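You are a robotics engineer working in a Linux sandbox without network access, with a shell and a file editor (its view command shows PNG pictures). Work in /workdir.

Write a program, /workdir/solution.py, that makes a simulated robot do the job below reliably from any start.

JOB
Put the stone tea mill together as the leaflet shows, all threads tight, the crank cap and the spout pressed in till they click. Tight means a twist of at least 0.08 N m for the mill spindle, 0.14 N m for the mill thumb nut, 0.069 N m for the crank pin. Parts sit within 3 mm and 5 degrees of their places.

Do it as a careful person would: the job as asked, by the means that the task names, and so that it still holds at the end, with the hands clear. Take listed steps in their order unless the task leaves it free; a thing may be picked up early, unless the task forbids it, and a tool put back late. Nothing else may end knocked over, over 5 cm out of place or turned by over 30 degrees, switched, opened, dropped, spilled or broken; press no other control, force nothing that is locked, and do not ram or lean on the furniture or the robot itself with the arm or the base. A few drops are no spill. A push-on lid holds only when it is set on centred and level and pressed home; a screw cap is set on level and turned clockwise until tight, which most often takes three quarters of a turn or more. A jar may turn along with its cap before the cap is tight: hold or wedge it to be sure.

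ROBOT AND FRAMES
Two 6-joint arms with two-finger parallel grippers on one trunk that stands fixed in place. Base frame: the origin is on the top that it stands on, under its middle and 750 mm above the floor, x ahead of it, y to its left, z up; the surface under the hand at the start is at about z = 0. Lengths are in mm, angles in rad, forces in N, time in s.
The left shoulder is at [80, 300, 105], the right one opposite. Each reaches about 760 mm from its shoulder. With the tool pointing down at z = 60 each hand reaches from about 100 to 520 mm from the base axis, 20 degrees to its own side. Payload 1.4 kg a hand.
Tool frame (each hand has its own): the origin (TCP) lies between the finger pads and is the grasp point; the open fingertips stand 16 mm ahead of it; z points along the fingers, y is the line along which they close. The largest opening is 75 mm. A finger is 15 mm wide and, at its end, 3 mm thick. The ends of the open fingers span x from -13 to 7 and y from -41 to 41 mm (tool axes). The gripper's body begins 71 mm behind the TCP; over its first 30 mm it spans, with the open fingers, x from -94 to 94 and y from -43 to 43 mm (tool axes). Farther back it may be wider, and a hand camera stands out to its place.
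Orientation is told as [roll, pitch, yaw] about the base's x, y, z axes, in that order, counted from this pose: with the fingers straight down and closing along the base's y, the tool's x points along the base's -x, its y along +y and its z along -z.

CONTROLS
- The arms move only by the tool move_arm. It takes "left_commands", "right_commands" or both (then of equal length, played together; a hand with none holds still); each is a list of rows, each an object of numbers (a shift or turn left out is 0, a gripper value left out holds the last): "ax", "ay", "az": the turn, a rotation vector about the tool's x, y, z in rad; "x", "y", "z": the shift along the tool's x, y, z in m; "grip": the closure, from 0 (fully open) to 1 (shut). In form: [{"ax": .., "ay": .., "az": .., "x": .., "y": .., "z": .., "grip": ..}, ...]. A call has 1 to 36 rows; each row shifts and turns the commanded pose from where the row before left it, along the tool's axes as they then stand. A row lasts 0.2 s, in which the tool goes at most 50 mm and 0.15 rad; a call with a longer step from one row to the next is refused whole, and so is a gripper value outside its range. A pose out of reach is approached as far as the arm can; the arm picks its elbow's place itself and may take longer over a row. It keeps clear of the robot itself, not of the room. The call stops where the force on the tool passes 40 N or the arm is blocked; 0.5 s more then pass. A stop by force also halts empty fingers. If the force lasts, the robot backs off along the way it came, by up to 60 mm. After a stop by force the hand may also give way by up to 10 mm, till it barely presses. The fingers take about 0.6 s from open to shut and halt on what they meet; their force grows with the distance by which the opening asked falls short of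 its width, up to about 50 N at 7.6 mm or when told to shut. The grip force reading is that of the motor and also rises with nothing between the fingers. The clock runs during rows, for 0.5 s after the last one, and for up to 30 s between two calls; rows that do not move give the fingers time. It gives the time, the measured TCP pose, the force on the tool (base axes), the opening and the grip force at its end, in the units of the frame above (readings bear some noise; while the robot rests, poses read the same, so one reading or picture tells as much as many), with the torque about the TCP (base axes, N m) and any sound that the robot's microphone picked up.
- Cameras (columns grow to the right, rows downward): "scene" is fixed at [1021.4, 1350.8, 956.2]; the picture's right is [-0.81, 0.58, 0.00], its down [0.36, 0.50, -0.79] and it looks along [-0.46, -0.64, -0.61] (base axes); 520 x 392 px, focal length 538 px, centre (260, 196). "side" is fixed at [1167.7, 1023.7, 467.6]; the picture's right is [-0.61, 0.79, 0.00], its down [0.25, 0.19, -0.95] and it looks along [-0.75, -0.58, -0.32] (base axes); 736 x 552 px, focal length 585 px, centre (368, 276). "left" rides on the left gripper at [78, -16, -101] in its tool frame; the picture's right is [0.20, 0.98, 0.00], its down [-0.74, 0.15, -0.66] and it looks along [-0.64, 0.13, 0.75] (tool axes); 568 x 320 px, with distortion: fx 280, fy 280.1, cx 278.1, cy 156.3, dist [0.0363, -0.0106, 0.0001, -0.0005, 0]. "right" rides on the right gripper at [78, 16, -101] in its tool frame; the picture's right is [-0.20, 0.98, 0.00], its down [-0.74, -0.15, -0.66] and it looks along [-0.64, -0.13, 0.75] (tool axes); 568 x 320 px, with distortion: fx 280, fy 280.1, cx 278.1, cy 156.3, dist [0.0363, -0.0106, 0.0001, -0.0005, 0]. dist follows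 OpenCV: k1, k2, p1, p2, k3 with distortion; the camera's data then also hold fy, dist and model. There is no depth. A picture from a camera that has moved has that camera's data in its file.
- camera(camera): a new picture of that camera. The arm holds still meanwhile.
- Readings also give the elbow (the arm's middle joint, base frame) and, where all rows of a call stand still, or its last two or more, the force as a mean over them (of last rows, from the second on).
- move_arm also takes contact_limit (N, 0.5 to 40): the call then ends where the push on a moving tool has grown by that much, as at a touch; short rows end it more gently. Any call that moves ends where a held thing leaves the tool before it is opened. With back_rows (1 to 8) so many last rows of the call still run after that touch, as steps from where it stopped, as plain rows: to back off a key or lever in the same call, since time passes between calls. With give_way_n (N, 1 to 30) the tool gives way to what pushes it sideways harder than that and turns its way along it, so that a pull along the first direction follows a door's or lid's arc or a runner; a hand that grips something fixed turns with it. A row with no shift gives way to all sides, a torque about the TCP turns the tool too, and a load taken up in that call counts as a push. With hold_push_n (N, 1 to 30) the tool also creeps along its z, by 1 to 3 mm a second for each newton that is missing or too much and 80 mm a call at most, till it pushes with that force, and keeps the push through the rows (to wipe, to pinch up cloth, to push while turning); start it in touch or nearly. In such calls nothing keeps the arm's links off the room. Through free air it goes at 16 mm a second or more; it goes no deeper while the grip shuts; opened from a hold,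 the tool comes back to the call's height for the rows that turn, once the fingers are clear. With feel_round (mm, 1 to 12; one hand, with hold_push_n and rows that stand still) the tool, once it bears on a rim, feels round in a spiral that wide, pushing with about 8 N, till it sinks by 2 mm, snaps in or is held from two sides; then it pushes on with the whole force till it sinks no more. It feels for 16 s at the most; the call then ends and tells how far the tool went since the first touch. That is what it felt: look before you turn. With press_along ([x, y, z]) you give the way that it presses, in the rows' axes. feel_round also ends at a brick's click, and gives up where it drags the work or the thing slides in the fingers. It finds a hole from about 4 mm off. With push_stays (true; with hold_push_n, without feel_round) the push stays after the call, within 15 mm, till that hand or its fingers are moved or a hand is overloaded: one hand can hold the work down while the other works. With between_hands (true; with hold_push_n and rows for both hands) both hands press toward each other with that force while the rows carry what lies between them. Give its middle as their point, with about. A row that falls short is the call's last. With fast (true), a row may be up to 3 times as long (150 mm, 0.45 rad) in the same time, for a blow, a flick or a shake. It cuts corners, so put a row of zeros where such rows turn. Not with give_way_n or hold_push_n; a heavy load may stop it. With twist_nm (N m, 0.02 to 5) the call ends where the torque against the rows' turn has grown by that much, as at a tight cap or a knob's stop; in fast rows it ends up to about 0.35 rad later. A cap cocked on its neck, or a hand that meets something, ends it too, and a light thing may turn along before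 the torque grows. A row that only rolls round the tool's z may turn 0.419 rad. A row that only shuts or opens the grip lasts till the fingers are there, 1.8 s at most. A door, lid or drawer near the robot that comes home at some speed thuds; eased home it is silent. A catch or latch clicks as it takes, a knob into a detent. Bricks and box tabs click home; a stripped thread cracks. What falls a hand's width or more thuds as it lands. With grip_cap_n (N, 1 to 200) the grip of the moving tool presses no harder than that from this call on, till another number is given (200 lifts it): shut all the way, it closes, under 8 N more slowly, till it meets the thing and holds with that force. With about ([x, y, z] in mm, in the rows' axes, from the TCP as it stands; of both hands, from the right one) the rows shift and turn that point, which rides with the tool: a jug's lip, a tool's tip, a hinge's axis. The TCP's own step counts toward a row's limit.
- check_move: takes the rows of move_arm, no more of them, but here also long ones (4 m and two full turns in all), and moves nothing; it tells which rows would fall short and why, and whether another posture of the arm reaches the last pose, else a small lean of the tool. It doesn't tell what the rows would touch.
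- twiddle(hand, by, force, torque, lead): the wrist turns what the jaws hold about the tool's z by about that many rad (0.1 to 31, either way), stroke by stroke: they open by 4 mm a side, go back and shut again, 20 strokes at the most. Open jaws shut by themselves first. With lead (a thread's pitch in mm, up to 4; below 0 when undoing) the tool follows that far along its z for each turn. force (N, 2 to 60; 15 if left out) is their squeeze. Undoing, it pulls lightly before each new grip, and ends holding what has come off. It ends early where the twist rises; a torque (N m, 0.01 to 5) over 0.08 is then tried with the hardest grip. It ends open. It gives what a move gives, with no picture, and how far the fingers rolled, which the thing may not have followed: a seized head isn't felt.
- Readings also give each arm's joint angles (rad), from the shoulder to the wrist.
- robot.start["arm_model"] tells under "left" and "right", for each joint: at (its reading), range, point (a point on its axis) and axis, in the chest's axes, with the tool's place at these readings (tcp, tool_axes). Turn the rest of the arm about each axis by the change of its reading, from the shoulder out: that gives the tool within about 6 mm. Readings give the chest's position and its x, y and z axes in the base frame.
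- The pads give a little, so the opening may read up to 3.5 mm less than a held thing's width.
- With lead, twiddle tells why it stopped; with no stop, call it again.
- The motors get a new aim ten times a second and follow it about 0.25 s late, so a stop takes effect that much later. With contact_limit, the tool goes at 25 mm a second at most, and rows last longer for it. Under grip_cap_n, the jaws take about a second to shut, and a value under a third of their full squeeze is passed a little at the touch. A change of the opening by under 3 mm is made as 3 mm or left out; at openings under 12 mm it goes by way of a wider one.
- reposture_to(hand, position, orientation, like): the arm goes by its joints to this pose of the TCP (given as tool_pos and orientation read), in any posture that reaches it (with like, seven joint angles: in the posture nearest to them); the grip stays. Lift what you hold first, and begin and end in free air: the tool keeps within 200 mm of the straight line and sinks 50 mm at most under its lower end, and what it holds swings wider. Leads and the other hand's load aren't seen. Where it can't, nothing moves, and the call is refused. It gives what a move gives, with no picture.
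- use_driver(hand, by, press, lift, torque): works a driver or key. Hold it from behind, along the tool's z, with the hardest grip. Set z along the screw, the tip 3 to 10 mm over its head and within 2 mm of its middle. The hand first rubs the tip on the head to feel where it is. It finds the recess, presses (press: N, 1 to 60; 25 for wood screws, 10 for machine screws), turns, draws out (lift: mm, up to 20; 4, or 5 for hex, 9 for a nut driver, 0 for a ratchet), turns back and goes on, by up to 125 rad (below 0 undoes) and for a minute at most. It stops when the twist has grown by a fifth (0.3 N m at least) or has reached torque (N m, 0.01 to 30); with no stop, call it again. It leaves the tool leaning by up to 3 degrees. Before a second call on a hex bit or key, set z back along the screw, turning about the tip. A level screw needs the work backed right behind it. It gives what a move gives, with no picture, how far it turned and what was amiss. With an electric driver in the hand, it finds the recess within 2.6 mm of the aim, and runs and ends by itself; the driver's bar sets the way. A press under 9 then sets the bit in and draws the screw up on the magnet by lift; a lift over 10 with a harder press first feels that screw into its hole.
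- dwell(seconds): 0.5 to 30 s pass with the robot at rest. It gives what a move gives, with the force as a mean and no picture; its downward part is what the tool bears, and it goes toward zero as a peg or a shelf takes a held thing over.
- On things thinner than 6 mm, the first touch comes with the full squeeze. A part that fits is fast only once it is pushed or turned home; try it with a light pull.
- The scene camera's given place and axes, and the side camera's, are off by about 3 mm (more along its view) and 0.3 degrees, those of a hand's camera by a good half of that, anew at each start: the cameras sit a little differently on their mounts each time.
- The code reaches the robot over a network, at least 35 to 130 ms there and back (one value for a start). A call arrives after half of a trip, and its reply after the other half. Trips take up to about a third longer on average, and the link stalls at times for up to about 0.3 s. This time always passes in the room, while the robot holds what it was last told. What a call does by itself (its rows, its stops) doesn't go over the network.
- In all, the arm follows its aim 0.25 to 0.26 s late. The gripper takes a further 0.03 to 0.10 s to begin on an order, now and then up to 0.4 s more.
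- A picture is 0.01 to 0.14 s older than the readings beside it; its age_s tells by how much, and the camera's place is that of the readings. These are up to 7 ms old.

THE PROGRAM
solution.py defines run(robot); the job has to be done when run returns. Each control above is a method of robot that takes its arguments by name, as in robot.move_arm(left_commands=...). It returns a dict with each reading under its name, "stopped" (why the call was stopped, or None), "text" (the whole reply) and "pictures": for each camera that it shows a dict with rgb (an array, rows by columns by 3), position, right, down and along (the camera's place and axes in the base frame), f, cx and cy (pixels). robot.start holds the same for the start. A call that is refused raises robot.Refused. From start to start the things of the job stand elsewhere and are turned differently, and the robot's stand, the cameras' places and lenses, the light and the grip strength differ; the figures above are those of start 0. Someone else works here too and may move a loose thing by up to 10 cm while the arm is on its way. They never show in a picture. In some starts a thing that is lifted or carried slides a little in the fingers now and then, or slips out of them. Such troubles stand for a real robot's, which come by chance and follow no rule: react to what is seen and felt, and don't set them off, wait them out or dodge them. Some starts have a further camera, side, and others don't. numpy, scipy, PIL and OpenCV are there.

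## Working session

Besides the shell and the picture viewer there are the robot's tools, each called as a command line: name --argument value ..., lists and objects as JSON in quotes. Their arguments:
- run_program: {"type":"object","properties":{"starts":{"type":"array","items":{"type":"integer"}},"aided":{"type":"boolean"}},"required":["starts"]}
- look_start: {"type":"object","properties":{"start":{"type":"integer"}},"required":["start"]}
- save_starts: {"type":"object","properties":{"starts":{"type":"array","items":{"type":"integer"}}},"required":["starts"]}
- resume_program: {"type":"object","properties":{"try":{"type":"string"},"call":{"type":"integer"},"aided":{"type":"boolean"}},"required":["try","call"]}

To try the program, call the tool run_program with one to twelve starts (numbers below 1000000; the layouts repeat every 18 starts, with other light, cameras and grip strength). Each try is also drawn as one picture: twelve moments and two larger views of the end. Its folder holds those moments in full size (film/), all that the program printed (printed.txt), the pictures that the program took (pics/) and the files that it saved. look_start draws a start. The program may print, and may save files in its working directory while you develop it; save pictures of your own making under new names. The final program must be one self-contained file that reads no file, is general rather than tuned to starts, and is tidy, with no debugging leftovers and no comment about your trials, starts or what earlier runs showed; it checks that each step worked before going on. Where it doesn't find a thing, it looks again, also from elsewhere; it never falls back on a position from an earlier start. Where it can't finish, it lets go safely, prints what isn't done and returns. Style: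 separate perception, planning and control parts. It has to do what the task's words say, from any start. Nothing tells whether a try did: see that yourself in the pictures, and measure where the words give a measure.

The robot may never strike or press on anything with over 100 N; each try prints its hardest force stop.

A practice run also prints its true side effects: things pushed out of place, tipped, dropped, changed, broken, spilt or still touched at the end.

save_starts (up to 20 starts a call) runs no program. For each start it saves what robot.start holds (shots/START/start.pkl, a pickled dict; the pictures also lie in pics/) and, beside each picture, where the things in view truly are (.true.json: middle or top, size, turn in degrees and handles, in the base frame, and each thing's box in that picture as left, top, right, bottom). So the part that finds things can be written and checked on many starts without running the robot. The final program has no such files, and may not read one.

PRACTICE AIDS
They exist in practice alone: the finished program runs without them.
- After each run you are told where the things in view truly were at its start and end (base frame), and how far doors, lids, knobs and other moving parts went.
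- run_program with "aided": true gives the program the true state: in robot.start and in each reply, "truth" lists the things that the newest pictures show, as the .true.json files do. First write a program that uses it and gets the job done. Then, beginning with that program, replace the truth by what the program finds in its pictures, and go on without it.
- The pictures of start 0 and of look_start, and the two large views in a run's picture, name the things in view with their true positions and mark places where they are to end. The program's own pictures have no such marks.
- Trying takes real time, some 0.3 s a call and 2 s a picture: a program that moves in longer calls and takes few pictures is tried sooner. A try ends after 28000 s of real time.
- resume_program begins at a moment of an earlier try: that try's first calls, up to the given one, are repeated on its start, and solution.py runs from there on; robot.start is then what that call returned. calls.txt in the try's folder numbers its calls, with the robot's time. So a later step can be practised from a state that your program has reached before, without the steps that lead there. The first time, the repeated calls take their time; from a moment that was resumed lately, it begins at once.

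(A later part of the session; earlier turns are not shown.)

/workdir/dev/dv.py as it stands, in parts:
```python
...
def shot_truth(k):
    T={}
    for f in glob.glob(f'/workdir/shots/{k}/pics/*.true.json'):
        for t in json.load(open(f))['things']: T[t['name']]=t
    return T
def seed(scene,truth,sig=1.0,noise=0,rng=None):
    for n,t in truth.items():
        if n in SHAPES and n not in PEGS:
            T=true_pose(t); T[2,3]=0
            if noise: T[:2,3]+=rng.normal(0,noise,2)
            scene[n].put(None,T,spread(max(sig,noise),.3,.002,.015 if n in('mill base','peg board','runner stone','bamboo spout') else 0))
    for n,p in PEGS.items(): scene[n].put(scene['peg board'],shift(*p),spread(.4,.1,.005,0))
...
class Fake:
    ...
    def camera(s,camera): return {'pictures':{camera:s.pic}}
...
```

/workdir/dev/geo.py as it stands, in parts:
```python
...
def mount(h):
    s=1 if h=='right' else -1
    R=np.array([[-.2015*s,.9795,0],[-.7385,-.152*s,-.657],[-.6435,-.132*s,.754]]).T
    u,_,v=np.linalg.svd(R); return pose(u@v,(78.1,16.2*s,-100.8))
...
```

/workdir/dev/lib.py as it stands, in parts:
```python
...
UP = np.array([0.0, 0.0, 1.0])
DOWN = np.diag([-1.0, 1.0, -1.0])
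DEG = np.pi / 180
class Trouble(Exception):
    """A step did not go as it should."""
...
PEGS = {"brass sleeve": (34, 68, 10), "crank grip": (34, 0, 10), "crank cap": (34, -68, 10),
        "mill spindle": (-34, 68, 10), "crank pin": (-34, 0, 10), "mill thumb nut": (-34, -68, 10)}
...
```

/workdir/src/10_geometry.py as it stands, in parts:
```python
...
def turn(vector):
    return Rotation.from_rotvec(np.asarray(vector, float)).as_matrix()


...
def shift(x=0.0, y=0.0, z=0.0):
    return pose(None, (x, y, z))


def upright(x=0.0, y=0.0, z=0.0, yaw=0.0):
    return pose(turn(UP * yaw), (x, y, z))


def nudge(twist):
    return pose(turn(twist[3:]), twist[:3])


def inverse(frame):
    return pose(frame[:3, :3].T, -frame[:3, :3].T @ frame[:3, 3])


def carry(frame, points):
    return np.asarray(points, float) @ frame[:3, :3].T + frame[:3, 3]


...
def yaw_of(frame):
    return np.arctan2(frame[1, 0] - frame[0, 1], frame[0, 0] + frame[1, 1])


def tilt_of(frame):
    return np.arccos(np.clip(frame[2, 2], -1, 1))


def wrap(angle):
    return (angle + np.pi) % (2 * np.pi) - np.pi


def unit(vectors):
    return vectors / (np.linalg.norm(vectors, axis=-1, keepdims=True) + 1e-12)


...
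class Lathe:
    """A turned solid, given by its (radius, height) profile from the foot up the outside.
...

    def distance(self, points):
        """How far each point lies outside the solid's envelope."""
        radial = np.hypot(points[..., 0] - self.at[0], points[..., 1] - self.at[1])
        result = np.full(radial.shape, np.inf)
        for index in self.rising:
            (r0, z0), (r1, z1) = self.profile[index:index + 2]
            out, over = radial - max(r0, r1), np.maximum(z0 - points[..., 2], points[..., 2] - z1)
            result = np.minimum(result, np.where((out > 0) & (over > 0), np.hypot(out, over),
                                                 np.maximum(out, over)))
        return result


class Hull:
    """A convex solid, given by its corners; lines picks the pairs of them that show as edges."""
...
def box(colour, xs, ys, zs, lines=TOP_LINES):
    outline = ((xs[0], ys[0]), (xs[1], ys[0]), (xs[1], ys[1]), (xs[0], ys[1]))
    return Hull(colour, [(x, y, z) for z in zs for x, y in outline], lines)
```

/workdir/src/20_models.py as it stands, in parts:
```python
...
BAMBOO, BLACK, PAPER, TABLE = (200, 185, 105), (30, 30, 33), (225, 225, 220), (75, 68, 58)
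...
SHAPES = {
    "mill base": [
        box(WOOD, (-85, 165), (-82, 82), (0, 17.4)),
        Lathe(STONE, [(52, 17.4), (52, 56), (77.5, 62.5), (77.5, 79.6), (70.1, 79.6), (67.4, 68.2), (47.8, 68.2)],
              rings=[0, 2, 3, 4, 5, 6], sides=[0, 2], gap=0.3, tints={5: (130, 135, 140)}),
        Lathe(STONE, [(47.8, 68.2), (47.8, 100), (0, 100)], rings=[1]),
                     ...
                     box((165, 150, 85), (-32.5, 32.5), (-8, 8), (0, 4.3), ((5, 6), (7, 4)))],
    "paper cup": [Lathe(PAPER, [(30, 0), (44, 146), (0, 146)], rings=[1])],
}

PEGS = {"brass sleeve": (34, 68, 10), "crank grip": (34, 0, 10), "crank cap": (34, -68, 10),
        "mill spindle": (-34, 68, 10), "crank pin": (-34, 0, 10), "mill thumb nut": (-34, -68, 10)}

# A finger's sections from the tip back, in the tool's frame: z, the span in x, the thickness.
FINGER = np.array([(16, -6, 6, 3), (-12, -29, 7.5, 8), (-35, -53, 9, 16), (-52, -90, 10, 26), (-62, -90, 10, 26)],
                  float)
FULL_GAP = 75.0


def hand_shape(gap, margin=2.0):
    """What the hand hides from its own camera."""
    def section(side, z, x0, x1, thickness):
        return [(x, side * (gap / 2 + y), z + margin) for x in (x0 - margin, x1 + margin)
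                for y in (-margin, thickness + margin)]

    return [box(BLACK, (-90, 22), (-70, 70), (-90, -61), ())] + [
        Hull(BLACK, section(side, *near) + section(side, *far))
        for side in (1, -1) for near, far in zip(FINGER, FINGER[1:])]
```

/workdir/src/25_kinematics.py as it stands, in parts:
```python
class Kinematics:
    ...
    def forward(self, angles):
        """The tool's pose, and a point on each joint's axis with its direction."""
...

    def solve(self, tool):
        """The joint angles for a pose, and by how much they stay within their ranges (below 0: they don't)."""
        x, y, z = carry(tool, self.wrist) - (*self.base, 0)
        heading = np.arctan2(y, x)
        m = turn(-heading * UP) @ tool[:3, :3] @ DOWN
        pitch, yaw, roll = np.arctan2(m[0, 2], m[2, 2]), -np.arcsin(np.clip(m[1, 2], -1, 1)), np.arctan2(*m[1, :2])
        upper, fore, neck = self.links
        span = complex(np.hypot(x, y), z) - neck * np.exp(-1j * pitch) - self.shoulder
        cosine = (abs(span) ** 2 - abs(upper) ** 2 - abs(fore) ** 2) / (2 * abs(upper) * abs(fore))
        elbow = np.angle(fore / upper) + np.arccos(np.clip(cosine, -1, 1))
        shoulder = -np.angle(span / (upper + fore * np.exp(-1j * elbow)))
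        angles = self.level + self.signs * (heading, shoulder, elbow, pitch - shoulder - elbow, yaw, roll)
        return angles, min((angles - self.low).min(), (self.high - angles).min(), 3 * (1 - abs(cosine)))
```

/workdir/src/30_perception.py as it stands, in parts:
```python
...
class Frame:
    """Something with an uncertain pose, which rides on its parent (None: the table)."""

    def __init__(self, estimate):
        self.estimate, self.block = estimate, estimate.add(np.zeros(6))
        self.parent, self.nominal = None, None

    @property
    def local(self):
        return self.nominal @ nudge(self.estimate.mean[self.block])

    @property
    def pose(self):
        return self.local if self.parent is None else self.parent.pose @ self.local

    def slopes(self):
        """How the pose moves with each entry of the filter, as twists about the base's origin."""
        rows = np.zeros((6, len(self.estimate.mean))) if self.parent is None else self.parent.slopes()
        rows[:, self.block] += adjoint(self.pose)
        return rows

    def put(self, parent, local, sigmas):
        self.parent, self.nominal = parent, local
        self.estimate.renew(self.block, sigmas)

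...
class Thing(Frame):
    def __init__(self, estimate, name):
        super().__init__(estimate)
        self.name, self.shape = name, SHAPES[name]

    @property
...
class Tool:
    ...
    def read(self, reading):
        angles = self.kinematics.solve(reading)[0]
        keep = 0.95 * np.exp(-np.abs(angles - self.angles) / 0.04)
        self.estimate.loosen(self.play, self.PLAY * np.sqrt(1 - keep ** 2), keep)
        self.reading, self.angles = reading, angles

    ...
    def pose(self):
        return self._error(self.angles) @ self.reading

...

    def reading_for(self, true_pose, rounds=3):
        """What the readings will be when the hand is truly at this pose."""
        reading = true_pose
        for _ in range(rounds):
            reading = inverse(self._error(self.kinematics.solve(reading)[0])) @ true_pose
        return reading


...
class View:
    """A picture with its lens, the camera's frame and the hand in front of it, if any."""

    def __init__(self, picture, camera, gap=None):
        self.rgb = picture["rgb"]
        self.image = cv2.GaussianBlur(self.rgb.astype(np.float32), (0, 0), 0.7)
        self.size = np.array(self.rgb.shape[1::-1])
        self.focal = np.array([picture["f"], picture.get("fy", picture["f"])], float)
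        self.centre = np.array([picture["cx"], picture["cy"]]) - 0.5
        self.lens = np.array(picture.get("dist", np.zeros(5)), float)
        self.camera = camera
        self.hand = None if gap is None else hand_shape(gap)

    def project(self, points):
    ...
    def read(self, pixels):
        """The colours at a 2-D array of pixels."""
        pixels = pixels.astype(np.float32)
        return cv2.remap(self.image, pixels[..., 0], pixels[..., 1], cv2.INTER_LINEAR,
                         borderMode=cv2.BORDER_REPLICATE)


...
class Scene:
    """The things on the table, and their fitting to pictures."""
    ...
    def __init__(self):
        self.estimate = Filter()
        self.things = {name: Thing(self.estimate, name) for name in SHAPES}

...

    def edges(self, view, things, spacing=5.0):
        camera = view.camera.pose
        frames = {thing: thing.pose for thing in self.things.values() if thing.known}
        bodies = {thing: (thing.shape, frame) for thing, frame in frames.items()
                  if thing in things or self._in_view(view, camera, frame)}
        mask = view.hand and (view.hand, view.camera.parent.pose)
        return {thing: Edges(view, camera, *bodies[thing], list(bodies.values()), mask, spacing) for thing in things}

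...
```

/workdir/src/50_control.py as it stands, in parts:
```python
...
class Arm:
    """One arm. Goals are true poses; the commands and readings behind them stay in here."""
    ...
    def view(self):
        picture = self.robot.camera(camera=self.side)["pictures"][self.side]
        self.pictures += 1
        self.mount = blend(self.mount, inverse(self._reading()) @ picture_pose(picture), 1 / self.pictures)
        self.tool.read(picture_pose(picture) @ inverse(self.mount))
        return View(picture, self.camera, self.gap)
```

View /workdir/tmp/leaf.png

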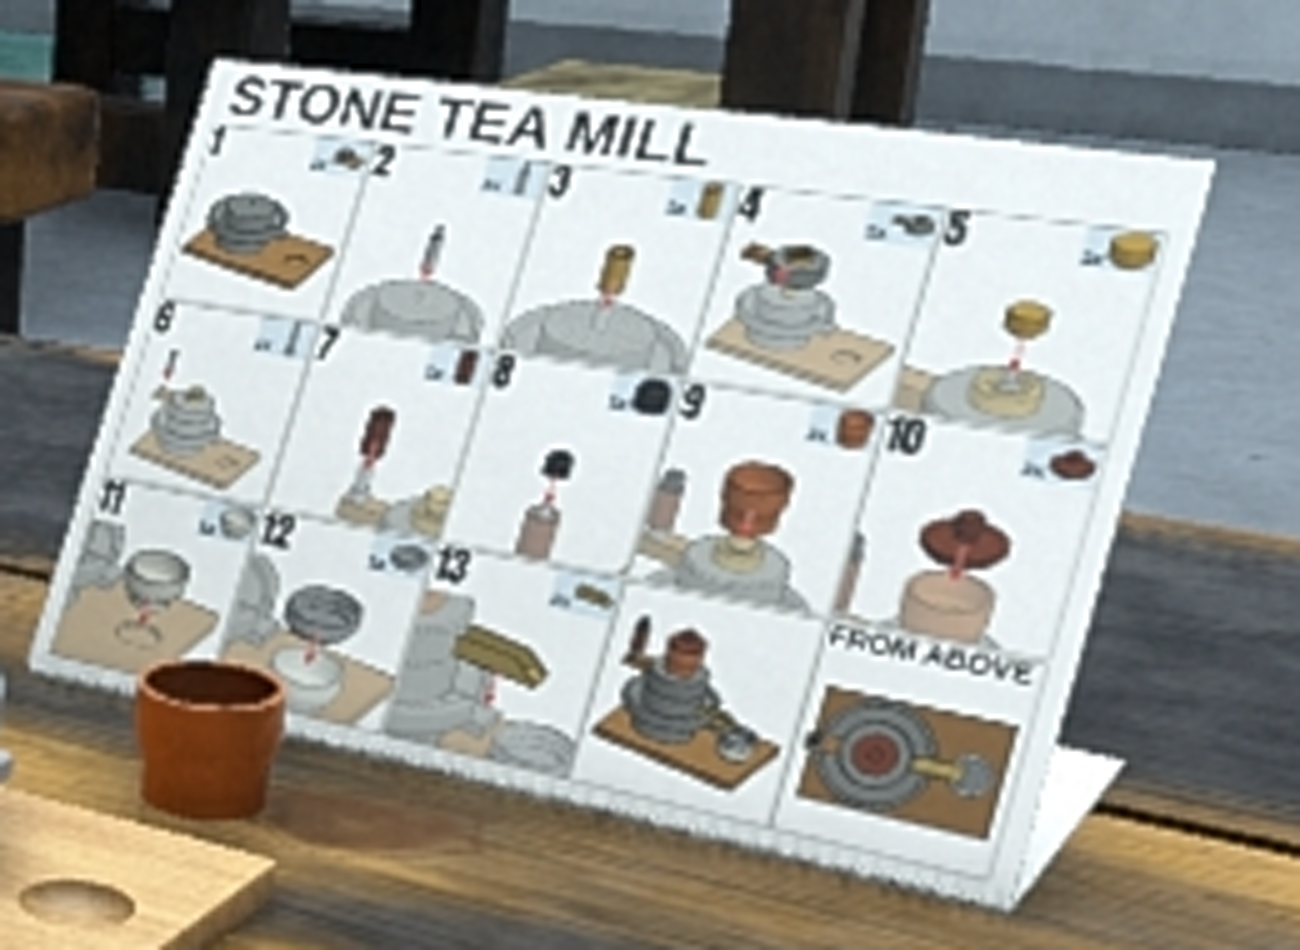

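```bash
cd /workdir && python3 - <<'P'
import sys; sys.path.insert(0,'dev')
from dv import *
for k in range(18):
    T=shot_truth(k)
    print(k,' '.join('%s(%d,%d,%d)'%(n.split()[-1][:5],*t['centre'][:2],t['yaw']) for n,t in sorted(T.items()) if n not in PEGS and n!='paper cup'))
P
```

```text
0 spout(462,421,103) hoppe(117,558,119) lid(203,826,74) base(278,500,89) board(341,287,93) bowl(517,156,88) sieve(415,155,69) stone(468,688,-112)
1 spout(178,-129,-115) hoppe(506,-213,-112) lid(441,-339,-107) leafl(665,-126,-89) base(315,-73,-93) board(251,145,-89) bowl(75,122,-107) sieve(169,262,-106) stone(229,-313,96)
2 spout(58,-122,-112) hoppe(357,-342,-74) lid(352,-463,-58) leafl(578,-85,-90) base(257,-131,-89) board(196,88,-93) bowl(21,138,-127) sieve(182,249,-115) stone(170,-370,89)
3 spout(430,470,69) hoppe(131,655,101) lid(167,811,109) base(279,495,89) board(344,272,92) bowl(471,155,85) sieve(318,122,120) stone(425,747,-117)
4 spout(444,541,110) hoppe(136,787,53) lid(147,906,101) base(278,576,89) board(344,369,89) bowl(447,238,116) sieve(335,254,89) stone(379,850,-106)
5 spout(470,546,76) hoppe(102,700,117) lid(193,828,102) base(281,568,94) board(338,355,90) bowl(402,239,110) sieve(316,202,82) stone(375,833,-112)
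6 spout(448,583,126) hoppe(91,676,54) lid(169,817,93) base(304,593,92) board(350,370,84) bowl(430,214,99) sieve(318,237,88) stone(461,833,-69)
7 spout(152,-475,-64) hoppe(503,-525,-76) lid(445,-619,-124) base(299,-403,-93) board(262,-155,-90) bowl(199,-43,-92) sieve(281,-29,-95) stone(246,-647,88)
8 spout(157,-222,-67) hoppe(475,-289,-106) lid(420,-382,-96) leafl(703,-127,-88) base(296,-142,-92) board(255,77,-98) bowl(194,248,-67) sieve(282,205,-90) stone(197,-396,100)
9 spout(445,550,116) hoppe(137,708,58) lid(157,875,113) base(308,574,91) board(338,355,90) bowl(404,215,117) sieve(318,245,90) stone(432,839,-115)
10 spout(158,-219,-64) hoppe(454,-244,-111) lid(488,-338,-106) leafl(666,-254,-89) base(313,-133,-89) board(245,91,-87) bowl(199,227,-106) sieve(282,241,-86) stone(205,-365,90)
11 spout(184,-435,-88) hoppe(451,-537,-97) lid(433,-705,-78) base(304,-397,-89) board(251,-155,-88) bowl(157,-25,-66) sieve(256,-1,-94) stone(212,-672,63)
12 spout(168,-165,-121) hoppe(477,-362,-96) lid(456,-455,-118) leafl(693,-190,-90) base(316,-195,-89) board(242,24,-85) bowl(202,197,-107) sieve(282,155,-90) stone(190,-455,104)
13 spout(101,-177,-80) hoppe(363,-328,-111) lid(375,-459,-120) leafl(622,-192,-90) base(256,-143,-89) board(196,69,-87) bowl(20,139,-61) sieve(188,217,-81) stone(182,-379,102)
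14 spout(470,516,117) hoppe(215,690,90) lid(204,770,95) base(292,508,86) board(348,261,86) bowl(516,180,112) sieve(362,140,104) stone(388,747,-107)
15 spout(160,-207,-62) hoppe(425,-307,-89) lid(444,-403,-67) leafl(619,-142,-89) base(308,-125,-94) board(262,95,-90) bowl(92,136,-99) sieve(157,225,-114) stone(199,-406,96)
16 spout(136,-53,-112) hoppe(459,-272,-109) lid(440,-404,-99) leafl(697,-141,-92) base(302,-102,-88) board(244,128,-92) bowl(179,241,-92) sieve(274,302,-72) stone(212,-350,115)
17 spout(103,-50,-54) hoppe(459,-250,-66) lid(428,-359,-109) leafl(696,-140,-90) base(298,-104,-90) board(249,102,-90) bowl(167,231,-82) sieve(280,230,-75) stone(192,-333,86)
```

```bash
cd /workdir && python3 - <<'P'
import re
p='src/20_models.py'; s=open(p).read()
i=s.index('    "paper cup"')
s=s[:i]+'''    "paper cup": [Lathe(PAPER, [(30, 0), (44, 146), (0, 146)], rings=[1])],
}

PEGS = {"brass sleeve": (34, 68, 10), "crank grip": (34, 0, 10), "crank cap": (34, -68, 10),
        "mill spindle": (-34, 68, 10), "crank pin": (-34, 0, 10), "mill thumb nut": (-34, -68, 10)}

# A finger's sections from the tip back, in the tool's frame: z, the span in x, the thickness.
FINGER = np.array([(15.2, -4.3, 6.3, 2.4), (12, -7.7, 7.2, 2.6), (-2, -19.4, 7.1, 5.2), (-12, -26.1, 7.1, 6.9),
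                   (-30, -38.7, 7.7, 13.8), (-52, -88, 7.2, 23.5), (-62, -88, 7.2, 23.5)])
FULL_GAP = 75.0


def finger_shape(gap):
    """The open fingers as their own camera sees them."""
    def section(side, z, back, front, thickness):
        return [(x, side * (gap / 2 + y), z) for x, y in ((back, 0), (front, 0), (front, thickness), (back, 1))]

    return [Hull(BLACK, section(side, *FINGER[k]) + section(side, *FINGER[k + 1]),
                 [(2, 6)] + [(0, 4)] * (k < 4) + [(0, 1), (1, 2)] * (k == 0))
            for side in (1, -1) for k in range(5)]


def hand_shape(gap, margin=1.5):
    """What the hand hides from its own camera."""
    def section(side, z, back, front, thickness):
        return [(x, side * (gap / 2 + y), z + margin) for x in (back - margin, front + margin)
                for y in (-margin, thickness + margin)]

    return [box(BLACK, (-90, 22), (-70, 70), (-90, -61), ())] + [
        Hull(BLACK, section(side, *near) + section(side, *far))
        for side in (1, -1) for near, far in zip(FINGER[[0, 1, 3, 4, 5]], FINGER[[1, 3, 4, 5, 6]])]


def hand_spheres(gap, lens):
    """The room that a hand takes up, as rows of x, y, z and radius in the tool's frame."""
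    spheres = [(*lens, 22), (*(lens + (0, 0, -12)), 22), (45, 0, -118, 14), (15, 0, -120, 16)]
    spheres += [(x, y, -80, 24) for x in (-72, -44, -14) for y in (-40, 0, 40)]
    spheres += [(-44, 0, z, 40) for z in (-115, -145)]
    for z in (15.2, 9, 2, -6, -14, -22, -30, -41, -52):
        back, front, thickness = (np.interp(-z, -FINGER[:, 0], column) for column in FINGER.T[1:])
        spheres += [(x, side * (gap / 2 + y), z, -3 * (z > 5)) for side in (1, -1) for y in (0, thickness)
                    for x in np.linspace(back, front, 2 + int((front - back) / 18))]
    return np.array(spheres, float)
'''
open(p,'w').write(s)

p='src/10_geometry.py'; s=open(p).read()
s=s.replace('''    def distance(self, points):
        """How far each point lies outside the solid's envelope."""''','''    @property
    def corners(self):
        """Points on the outside."""
        angles = np.arange(8) * np.pi / 4
        return np.vstack([np.c_[r * np.cos(angles), r * np.sin(angles), np.full(8, z)]
                          for r, z in self.profile if r > 0]) + self.at

    def distance(self, points):
        """How far each point lies outside the solid's envelope."""''')
open(p,'w').write(s)

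p='src/30_perception.py'; s=open(p).read()
s=s.replace('''    def __init__(self, estimate, name):
        super().__init__(estimate)
        self.name, self.shape = name, SHAPES[name]
''','''    def __init__(self, estimate, name, shape):
        super().__init__(estimate)
        self.name, self.shape = name, shape
''')
s=s.replace('''{name: Thing(self.estimate, name) for name in SHAPES}''','''{name: Thing(self.estimate, name, shape) for name, shape in SHAPES.items()}''')
s=s.replace('''        frames = {thing: thing.pose for thing in self.things.values() if thing.known}
''','''        frames = {thing: thing.pose for thing in self.known + things}
''')
s=s.replace('''    def edges(self, view, things, spacing=5.0):''','''    @property
    def known(self):
        return [thing for thing in self.things.values() if thing.known]

    def edges(self, view, things, spacing=5.0):''')
s=s.replace('''    def reading_for(self, true_pose, rounds=3):''','''    def angles_for(self, true_poses):
        """The true joint angles for many poses, and by how much their readings stay within the ranges."""
        mean, base = self.estimate.mean, shift(*self.kinematics.base)
        angles, stretch = self.kinematics.solve(base @ nudge(-mean[self.stand]) @ inverse(base) @ true_poses)
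        readings = angles - mean[self.joints][:6] - np.r_[0, 0.7 * mean[self.joints][6:9], 0, 0]
        return angles, np.minimum(stretch, self.kinematics.margin(readings))

    def reading_for(self, true_pose, rounds=3):''')
s=s.replace('''    def __init__(self, picture, camera, gap=None):''','''    def __init__(self, picture, camera, hand=None):''')
s=s.replace('''        self.camera = camera
        self.hand = None if gap is None else hand_shape(gap)
''','''        self.camera, self.hand = camera, hand
''')
open(p,'w').write(s)

p='src/25_kinematics.py'; s=open(p).read()
i=s.index('    def solve')
s=s[:i]+'''    def solve(self, tools):
        """The joint angles for one pose or many, and how far the elbow is from its limits (below 0: beyond)."""
        x, y, z = np.moveaxis(tools[..., :3, :3] @ self.wrist + tools[..., :3, 3] - (*self.base, 0), -1, 0)
        heading = np.arctan2(y, x)
        m, cos, sin = tools[..., :3, :3] @ DOWN, np.cos(heading)[..., None], np.sin(heading)[..., None]
        ahead, aside = cos * m[..., 0, :] + sin * m[..., 1, :], cos * m[..., 1, :] - sin * m[..., 0, :]
        pitch, yaw = np.arctan2(ahead[..., 2], m[..., 2, 2]), -np.arcsin(np.clip(aside[..., 2], -1, 1))
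        roll = np.arctan2(aside[..., 0], aside[..., 1])
        upper, fore, neck = self.links
        span = np.hypot(x, y) + 1j * z - neck * np.exp(-1j * pitch) - self.shoulder
        cosine = (abs(span) ** 2 - abs(upper) ** 2 - abs(fore) ** 2) / (2 * abs(upper) * abs(fore))
        elbow = np.angle(fore / upper) + np.arccos(np.clip(cosine, -1, 1))
        shoulder = -np.angle(span / (upper + fore * np.exp(-1j * elbow)))
        swings = np.stack([heading, shoulder, elbow, pitch - shoulder - elbow, yaw, roll], -1)
        return self.level + self.signs * swings, 3 * (1 - abs(cosine))

    def margin(self, angles):
        return np.minimum(angles - self.low, self.high - angles).min(-1)

    def spheres(self, angles):
        """The room that the links take up at each row of angles, as x, y, z and radius."""
        swings = (angles - self.level) * self.signs
        bends = np.exp(-1j * np.cumsum(swings[:, 1:4], axis=1))
        joints = self.shoulder + np.c_[np.zeros(len(angles)), np.cumsum(self.links * bends, axis=1)]
        shares = np.linspace(0.25, 1, 4)
        plane = np.hstack([joints[:, [k]] + shares * (joints[:, [k + 1]] - joints[:, [k]]) for k in range(3)])
        return np.stack([self.base[0] + plane.real * np.cos(swings[:, :1]),
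                         self.base[1] + plane.real * np.sin(swings[:, :1]), plane.imag, 0 * plane.imag + 50], -1)
'''
open(p,'w').write(s)
P
cat > src/40_planning.py <<'P'
# ======================================================================================================
# Planning
# ======================================================================================================

@dataclass(frozen=True)
class Step:
    """One step of the leaflet. The heights clear, mouth and rest count from the part's seat."""

    name: str
    host: str           # what the part goes on
    seat: tuple         # its place in the host's frame
    width: float        # across the fingers
    tip: float          # the fingertips stay so far above its foot
    clear: float        # from this height it comes straight down
    mouth: float        # here the close fit begins
    rest: float = 0.0   # here it stops when only set on
    force: float = 35.0
    finish: str = ""


STEPS = (
    Step("mill spindle", "mill base", (0, 0, 100), 13.7, 18, 30, 10.2, 6, 45, "screw"),
    Step("brass sleeve", "mill spindle", (0, 0, 0), 21.5, 16, 72, 45),
    Step("runner stone", "mill spindle", (0, 0, 0), 42.6, 33, 72, 40, force=200, finish="align"),
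    Step("mill thumb nut", "mill spindle", (0, 0, 46), 26, 2.5, 32, 13.3, 6, 35, "screw"),
    Step("crank pin", "runner stone", (-80.6, 0, 24), 11.8, 28, 30, 11, 6, 45, "screw"),
    Step("crank grip", "crank pin", (0, 0, 12.3), 23.6, 20, 66, 44),
    Step("crank cap", "crank pin", (0, 0, 56.1), 19.6, 2, 28, 9, 2, 200, "press"),
    Step("copper hopper", "runner stone", (0, 0, 31.1), 60, 29, 45, 15, force=25),
    Step("hopper lid", "copper hopper", (0, 0, 44), 18.8, 15.5, 25, 6, force=25),
    Step("powder bowl", "mill base", (124, 0, 15), 58, 20, 60, 3, force=20),
    Step("powder sieve", "powder bowl", (0, 0, 20), 58, 11, 35, 8, force=20),
    Step("bamboo spout", "mill base", (84.5, 0, 63.3), 22, 2, 30, 16, 2, 30, "press"),
)

PAD = np.array([-2.5, 0.0, 6.0])
POLE = [(-30, 0, z, 65) for z in range(30, 700, 60)]
LEANS = np.arange(5, 56, 10) * DEG
AZIMUTHS = np.arange(-180, 180, 15) * DEG
LEAST_ROOM, LEAST_MARGIN = 3.0, 0.05


def hold(tip, lean, along=0.0):
    """The tool's pose in a part's frame, leaning over from -x, with the fingertips at the height tip."""
    height = tip + 9.2 * np.cos(lean) + (8.8 if lean > 0 else 1.8) * abs(np.sin(lean))
    return pose(turn((0, -lean, 0)) @ DOWN, (along, 0, height)) @ shift(*-PAD)


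def spins(angles):
    return np.array([upright(yaw=angle) for angle in angles])


def opening(step):
    return min(step.width + 24, FULL_GAP)


class Room:
    """What one arm has to keep clear of. Things that its hand carries count as part of the hand."""

    def __init__(self, scene, arm, other, ignore=()):
        self.arm = arm
        things = [thing for thing in scene.known if thing not in ignore]
        self.load = [thing for thing in things if thing.parent is arm.tool]
        self.solids = []
        for thing in things:
            if thing not in self.load:
                corners = np.vstack([solid.corners for solid in thing.shape])
                middle = (corners.min(0) + corners.max(0)) / 2
                self.solids.append((thing.shape, inverse(thing.pose), carry(thing.pose, middle),
                                    np.linalg.norm(corners - middle, axis=1).max()))
        hand = hand_spheres(FULL_GAP, other.mount[:3, 3])[:15]
        self.robot = np.vstack([POLE, other.kinematics.spheres(other.tool.angles[None])[0],
                                np.c_[carry(other.pose, hand[:, :3]), hand[:, 3] + 10],
                                [(*other.pose[:3, 3], 60), (*other.kinematics.base, 60, 80)]])
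        self.stand = np.array([(*arm.kinematics.base, z, 60) for z in (20, 70, 120)])

    def judge(self, tools, gap, carried=False):
        """For each pose: the room left round hand and arm (mm), and the joints' margin (rad)."""
        angles, margin = self.arm.tool.angles_for(tools)
        room, reached = np.zeros(len(tools)), np.flatnonzero(margin > -0.1)
        hand = hand_spheres(gap, self.arm.mount[:3, 3])
        for thing in self.load * carried:
            corners = carry(thing.local, np.vstack([solid.corners for solid in thing.shape]))
            hand = np.vstack([hand, np.c_[corners, np.zeros(len(corners))]])
        points = hand[:, :3] @ tools[reached, :3, :3].transpose(0, 2, 1) + tools[reached, None, :3, 3]
        links = self.arm.kinematics.spheres(angles[reached])
        points = np.concatenate([points, links[..., :3]], 1)
        radii = np.broadcast_to(np.r_[hand[:, 3], np.full(links.shape[1], 50.0)], points.shape[:2])
        free = points[..., 2] - radii
        for shape, to_local, middle, size in self.solids:
            near = np.nonzero(((points - middle) ** 2).sum(-1) < (size + radii + 30) ** 2)
            if len(near[0]):
                local = carry(to_local, points[near])
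                free[near] = np.minimum(free[near], np.min([s.distance(local) for s in shape], 0) - radii[near])
        bulk = np.r_[:15, len(hand):points.shape[1]]
        for spheres, own in ((self.robot, bulk), (self.stand, bulk[:15])):
            apart = np.linalg.norm(points[:, own, None] - spheres[:, :3], axis=-1) - spheres[:, 3]
            free[:, own] = np.minimum(free[:, own], apart.min(-1) - radii[:, own])
        room[reached] = free.min(1)
        return room, margin

    def cost(self, tools, gap, offsets):
        """How awkward each pose is, with the poses that the (world shift, tool shift) offsets lead to."""
        cost, fit = np.full(len(tools), np.inf), np.arange(len(tools))
        least = np.full((2, len(tools)), np.inf)
        for rise, back in offsets:
            judged = self.judge(shift(z=rise) @ tools[fit] @ shift(z=-back), gap)
            least[:, fit] = np.minimum(least[:, fit], judged)
            fit = np.flatnonzero((least[0] >= LEAST_ROOM) & (least[1] >= LEAST_MARGIN))
        roll = self.arm.tool.angles_for(tools[fit])[0][:, 5]
        cost[fit] = (4 / np.minimum(least[0, fit], 20)) ** 2 + (0.07 / least[1, fit]) ** 2 + 0.15 * roll ** 2
        return cost

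    def route(self, goal, gap):
        """Ways through the joints' space to a pose, the best first, each as a list of true poses to pass."""
        start, ways = self.arm.pose, []
        for rise_from, rise_to in itertools.product((0, 70, 150, 250), repeat=2):
            stops = [start, self._raised(start, rise_from), self._raised(goal, rise_to), goal]
            if not any(stop is None for stop in stops):
                angles = self.arm.tool.angles_for(np.array(stops))[0]
                ways.append((np.abs(np.diff(angles, axis=0)).max(1).sum(), stops, angles))
        tight = []
        for _, stops, angles in sorted(ways, key=lambda way: way[0]):
            tools = np.array([self.arm.kinematics.forward(a + share * (b - a))[0] for a, b in zip(angles, angles[1:])
                              for share in np.linspace(0, 1, 2 + int(np.abs(b - a).max() / 0.05))])
            drift = (start - tools[0], goal - tools[-1])
            tools += drift[0] + np.linspace(0, 1, len(tools))[:, None, None] * (drift[1] - drift[0])
            room = self.judge(tools, gap, carried=True)[0]
            from_ends = [np.linalg.norm(tools[:, :3, 3] - tools[end, :3, 3], axis=1) for end in (0, -1)]
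            wanted = np.minimum(25, np.minimum(room[0] + 0.3 * from_ends[0], room[-1] + 0.3 * from_ends[1]) - 3)
            shortfall = (wanted - room).max()
            if shortfall <= 0:
                yield stops[1:]
            elif room.min() >= min(room[0] - 1, room[-1] - 1, 8):
                tight.append((shortfall, stops[1:]))
        yield from (stops for _, stops in sorted(tight, key=lambda way: way[0]))

    def _raised(self, tool, rise):
        """The pose lifted, and tipped outward as far as the arm needs for that."""
        outward = unit(np.r_[tool[:2, 3] - self.arm.kinematics.base, 0])
        options = np.array([pose(turn(np.cross(outward, UP) * tip) @ tool[:3, :3], tool[:3, 3] + rise * UP)
                            for tip in np.arange(0, 0.9, 0.1)])
        reached = np.flatnonzero(self.arm.tool.angles_for(options)[1] > LEAST_MARGIN)
        return tool if not rise else options[reached[0]] if len(reached) else None


@dataclass
class Transfer:
    """How a part gets from where it is to a place: the arm, the tool's pose in the part's frame, and the
    part's pose at the end, in the place's frame."""

    cost: float
    arm: "Arm"
    grasp: np.ndarray
    landing: np.ndarray


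class Planner:
    PICK = ((0, 0), (0, 25), (0, 70), (30, 0))

    def __init__(self, scene, arms):
        self.scene, self.arms = scene, arms

    def room(self, arm, *ignore):
        other, = (one for one in self.arms if one is not arm)
        return Room(self.scene, arm, other, ignore)

    @staticmethod
    def _choices(step):
        """The ways to hold a part, its turns at which each is as good, and the poses in which it may land."""
        if step.name != "bamboo spout":
            return [(hold(step.tip, lean), (lean - 20 * DEG) ** 2) for lean in LEANS], spins(AZIMUTHS), spins(AZIMUTHS)
        holds = [(shift(17) @ upright(yaw=yaw) @ hold(step.tip, lean), 0.0)
                 for yaw in (0, np.pi) for lean in np.arange(-20, 41, 5) * DEG]
        tips = [shift(z=11 * abs(np.sin(tip))) @ nudge([0, 0, 0, tip, 0, 0]) for tip in np.arange(-35, 36, 5) * DEG]
        return holds, spins([0]), np.array(tips)

    def transfers(self, step, source, place, clear, arms=None):
        """The ways to take a part from the pose source to the pose place, the best first."""
        holds, turns, landings = self._choices(step)
        tools, found = np.array([tool for tool, _ in holds])[:, None], []
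        extra = np.array([2 * tilt_of(landing) for landing in landings]) + np.zeros((len(turns), 1))
        if step.finish == "align":
            extra += 0.15 * np.abs(wrap(AZIMUTHS[:, None] - AZIMUTHS))
        for arm in arms or self.arms:
            room = self.room(arm, self.scene[step.name])
            picks = room.cost((source @ turns @ tools).reshape(-1, 4, 4), opening(step), self.PICK)
            sets = room.cost((place @ landings @ tools).reshape(-1, 4, 4), min(step.width + 12, FULL_GAP),
                             ((0, 0), (clear / 3, 0), (clear, 0), (0, 25), (0, 60)))
            for (tool, bias), pick, set_down in zip(holds, picks.reshape(len(holds), -1), sets.reshape(len(holds), -1)):
                total = pick[:, None] + set_down + extra + bias
                a, b = np.unravel_index(total.argmin(), total.shape)
                if np.isfinite(total[a, b]):
                    found.append(Transfer(total[a, b], arm, turns[a] @ tool, landings[b] @ inverse(turns[a])))
        return sorted(found, key=lambda transfer: transfer.cost)

    def strokes(self, step, arms=None):
        """The best way to turn a seated part: the arm, the lean, and the least and greatest azimuth."""
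        thing, options = self.scene[step.name], []
        for arm in arms or self.arms:
            room, place = self.room(arm, thing), thing.pose[:3, 3]
            x, y = place[:2] - arm.kinematics.base
            azimuths = np.arctan2(y, x) + np.arange(-100, 101, 5) * DEG
            for lean in np.arange(10, 51, 5) * DEG:
                tools = shift(*place) @ spins(azimuths) @ hold(step.tip, lean)
                fit = np.isfinite(room.cost(tools, step.width + 18, ((0, 0), (-step.rest / 2, 0), (8, 0))))
                ends = np.flatnonzero(np.diff(np.r_[0, fit, 0])).reshape(-1, 2)
                options += [(azimuths[b - 1] - azimuths[a] - 2 * lean, arm, lean, azimuths[a], azimuths[b - 1])
                            for a, b in ends if b - a > 6]
        if not options:
            raise Trouble(f"no arm can turn the {step.name}")
        return max(options, key=lambda option: option[0])[1:]
P
python3 - <<'P'
p='/workdir/src/50_control.py'; s=open(p).read()
s=s.replace("return View(picture, self.camera, self.gap)","return View(picture, self.camera, hand_shape(self.gap))")
open(p,'w').write(s)
P
./build.sh
cat > tmp/p1.py <<'P'
import sys; sys.path.insert(0,'dev')
from dv import *
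def lean_roll(arm,T):
    q,m=arm.tool.angles_for(T[None]); return '%2.0f/%4.0f'%(np.degrees(np.arccos(-T[2,2])),np.degrees(q[0,5]))
for k in map(int,sys.argv[1:]):
    r=Fake(k); sc=Scene(); arms=[Arm(r,s,sc) for s in('left','right')]; seed(sc,shot_truth(k)); P=Planner(sc,arms)
    work=arms[0] if sc['mill base'].pose[1,3]>0 else arms[1]
    for a in arms:
        d=np.array([np.cos(.5),np.sin(.5)*(1 if a.side=='left' else -1)])
        a.tool.read(pose(turn(UP*np.arctan2(d[1],d[0]))@turn([0,-.8,0])@DOWN,np.r_[a.kinematics.base+250*d,300]))
    print('== start',k); t0=time.process_time()
    for st in STEPS:
        th=sc[st.name]; host=sc[st.host]; place=host.pose@shift(*st.seat)
        if st.finish=='align': place=sc['mill base'].pose@shift(z=100)
        tr=P.transfers(st,th.pose,place,st.clear)
        line='%-15s'%st.name
        if tr:
            t=tr[0]; line+=' %5s cost %.2f pick %s set %s tilt %.0f n=%d'%(t.arm.side,t.cost,lean_roll(t.arm,th.pose@t.grasp),lean_roll(t.arm,place@t.landing@t.grasp),tilt_of(t.landing)/DEG,len(tr))
            if st.finish=='align': line+=' yaw %.0f'%(yaw_of(t.landing)/DEG)
        else: line+=' NONE'
        th.put(host,inverse(host.pose)@place,np.zeros(6))
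        if st.finish in('screw','align'):
            try: a,l,a0,a1=P.strokes(st); line+='  | turn %s lean %.0f span %.0f'%(a.side,l/DEG,(a1-a0)/DEG)
            except Trouble as e: line+=str(e)
        print(line)
    print('cpu',time.process_time()-t0)
P
python3 tmp/p1.py 0 1 4 7
```

```text
== start 0
mill spindle     left cost 0.17 pick 25/  18 set 25/  -8 tilt 0 n=5  | turn left lean 10 span 200
brass sleeve     left cost 0.31 pick 25/  14 set 25/  -8 tilt 0 n=5
runner stone     left cost 0.52 pick 35/  24 set 35/ -25 tilt 0 n=4 yaw 105  | turn left lean 10 span 190
mill thumb nut   left cost 1.16 pick 25/  -5 set 25/  -8 tilt 0 n=4  | turn left lean 10 span 150
crank pin        left cost 0.21 pick 35/  -3 set 35/  -7 tilt 0 n=4  | turn left lean 10 span 140
crank grip       left cost 0.68 pick 45/  73 set 45/  -7 tilt 0 n=3
crank cap        left cost 1.11 pick 35/  -1 set 35/  -7 tilt 0 n=3
copper hopper    left cost 0.23 pick 25/  -4 set 25/   8 tilt 0 n=4
hopper lid       left cost 0.30 pick 35/  -1 set 35/  -8 tilt 0 n=3
powder bowl      left cost 0.60 pick 15/   0 set 15/  67 tilt 0 n=2
powder sieve     left cost 0.57 pick 15/   1 set 15/  67 tilt 0 n=3
bamboo spout     left cost 2.72 pick  5/  76 set 35/  20 tilt 35 n=4
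cpu 2.4245168809999997
== start 1
mill spindle     left cost 0.15 pick 25/  -4 set 25/   4 tilt 0 n=8  | turn right lean 10 span 180
brass sleeve     left cost 0.29 pick 25/   7 set 25/   4 tilt 0 n=8
runner stone    right cost 0.55 pick 25/  49 set 25/ -11 tilt 0 n=5 yaw -75  | turn right lean 15 span 150
mill thumb nut  right cost 1.14 pick 25/  -0 set 25/   4 tilt 0 n=5  | turn right lean 15 span 120
crank pin       right cost 0.18 pick 35/   7 set 35/  -4 tilt 0 n=8  | turn left lean 15 span 120
crank grip       left cost 0.27 pick 35/   1 set 35/  -4 tilt 0 n=7
crank cap       right cost 1.03 pick 35/  -3 set 35/  -4 tilt 0 n=5
copper hopper   right cost 0.18 pick 35/   3 set 35/   4 tilt 0 n=4
hopper lid      right cost 0.26 pick 35/  -4 set 35/   4 tilt 0 n=3
powder bowl     right cost 0.37 pick 35/ -30 set 35/ -47 tilt 0 n=5
powder sieve    right cost 0.61 pick 35/ -39 set 35/ -30 tilt 0 n=2
bamboo spout     left cost 2.57 pick 10/ -38 set 36/ -30 tilt 35 n=1
cpu 3.7984376020000004
== start 4
mill spindle     left cost 0.17 pick 25/  21 set 25/  -3 tilt 0 n=5  | turn left lean 10 span 200
brass sleeve     left cost 0.29 pick 25/ -12 set 25/  -3 tilt 0 n=5
runner stone     left cost 0.64 pick 45/  12 set 45/ -19 tilt 0 n=2 yaw 120  | turn left lean 10 span 180
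mill thumb nut   left cost 1.14 pick 25/  -7 set 25/  -3 tilt 0 n=4  | turn left lean 15 span 150
crank pin        left cost 0.20 pick 35/   7 set 35/  -7 tilt 0 n=5  | turn left lean 15 span 150
crank grip       left cost 0.59 pick 45/  64 set 45/  -7 tilt 0 n=4
crank cap        left cost 1.06 pick 35/  -2 set 35/  -7 tilt 0 n=3
copper hopper    left cost 0.19 pick 35/   2 set 35/  12 tilt 0 n=4
hopper lid       left cost 0.36 pick 45/   3 set 45/  -3 tilt 0 n=1
powder bowl      left cost 0.60 pick 15/   5 set 15/  60 tilt 0 n=3
powder sieve     left cost 0.61 pick 15/  -6 set 15/  60 tilt 0 n=3
bamboo spout    NONE
cpu 2.3791723560000007
== start 7
mill spindle    right cost 0.16 pick 25/   4 set 25/   4 tilt 0 n=5  | turn right lean 10 span 200
brass sleeve    right cost 0.28 pick 25/   8 set 25/   4 tilt 0 n=4
runner stone    right cost 0.48 pick 35/  33 set 35/ -13 tilt 0 n=5 yaw -90  | turn right lean 10 span 190
mill thumb nut  right cost 1.19 pick 25/   9 set 25/   4 tilt 0 n=4  | turn right lean 10 span 150
crank pin       right cost 0.21 pick 35/  -4 set 35/   8 tilt 0 n=5  | turn right lean 15 span 150
crank grip      right cost 0.37 pick 35/  34 set 35/   8 tilt 0 n=4
crank cap       right cost 1.18 pick 35/  32 set 35/   8 tilt 0 n=3
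copper hopper   right cost 0.20 pick 35/   4 set 35/   4 tilt 0 n=4
hopper lid      right cost 0.32 pick 35/  -5 set 35/   4 tilt 0 n=3
powder bowl     right cost 0.64 pick  5/   3 set  5/  79 tilt 0 n=5
powder sieve    right cost 0.73 pick 15/  -4 set 15/  85 tilt 0 n=5
bamboo spout    right cost 2.02 pick 15/   1 set 25/  36 tilt 20 n=5
cpu 2.8133804080000004
```

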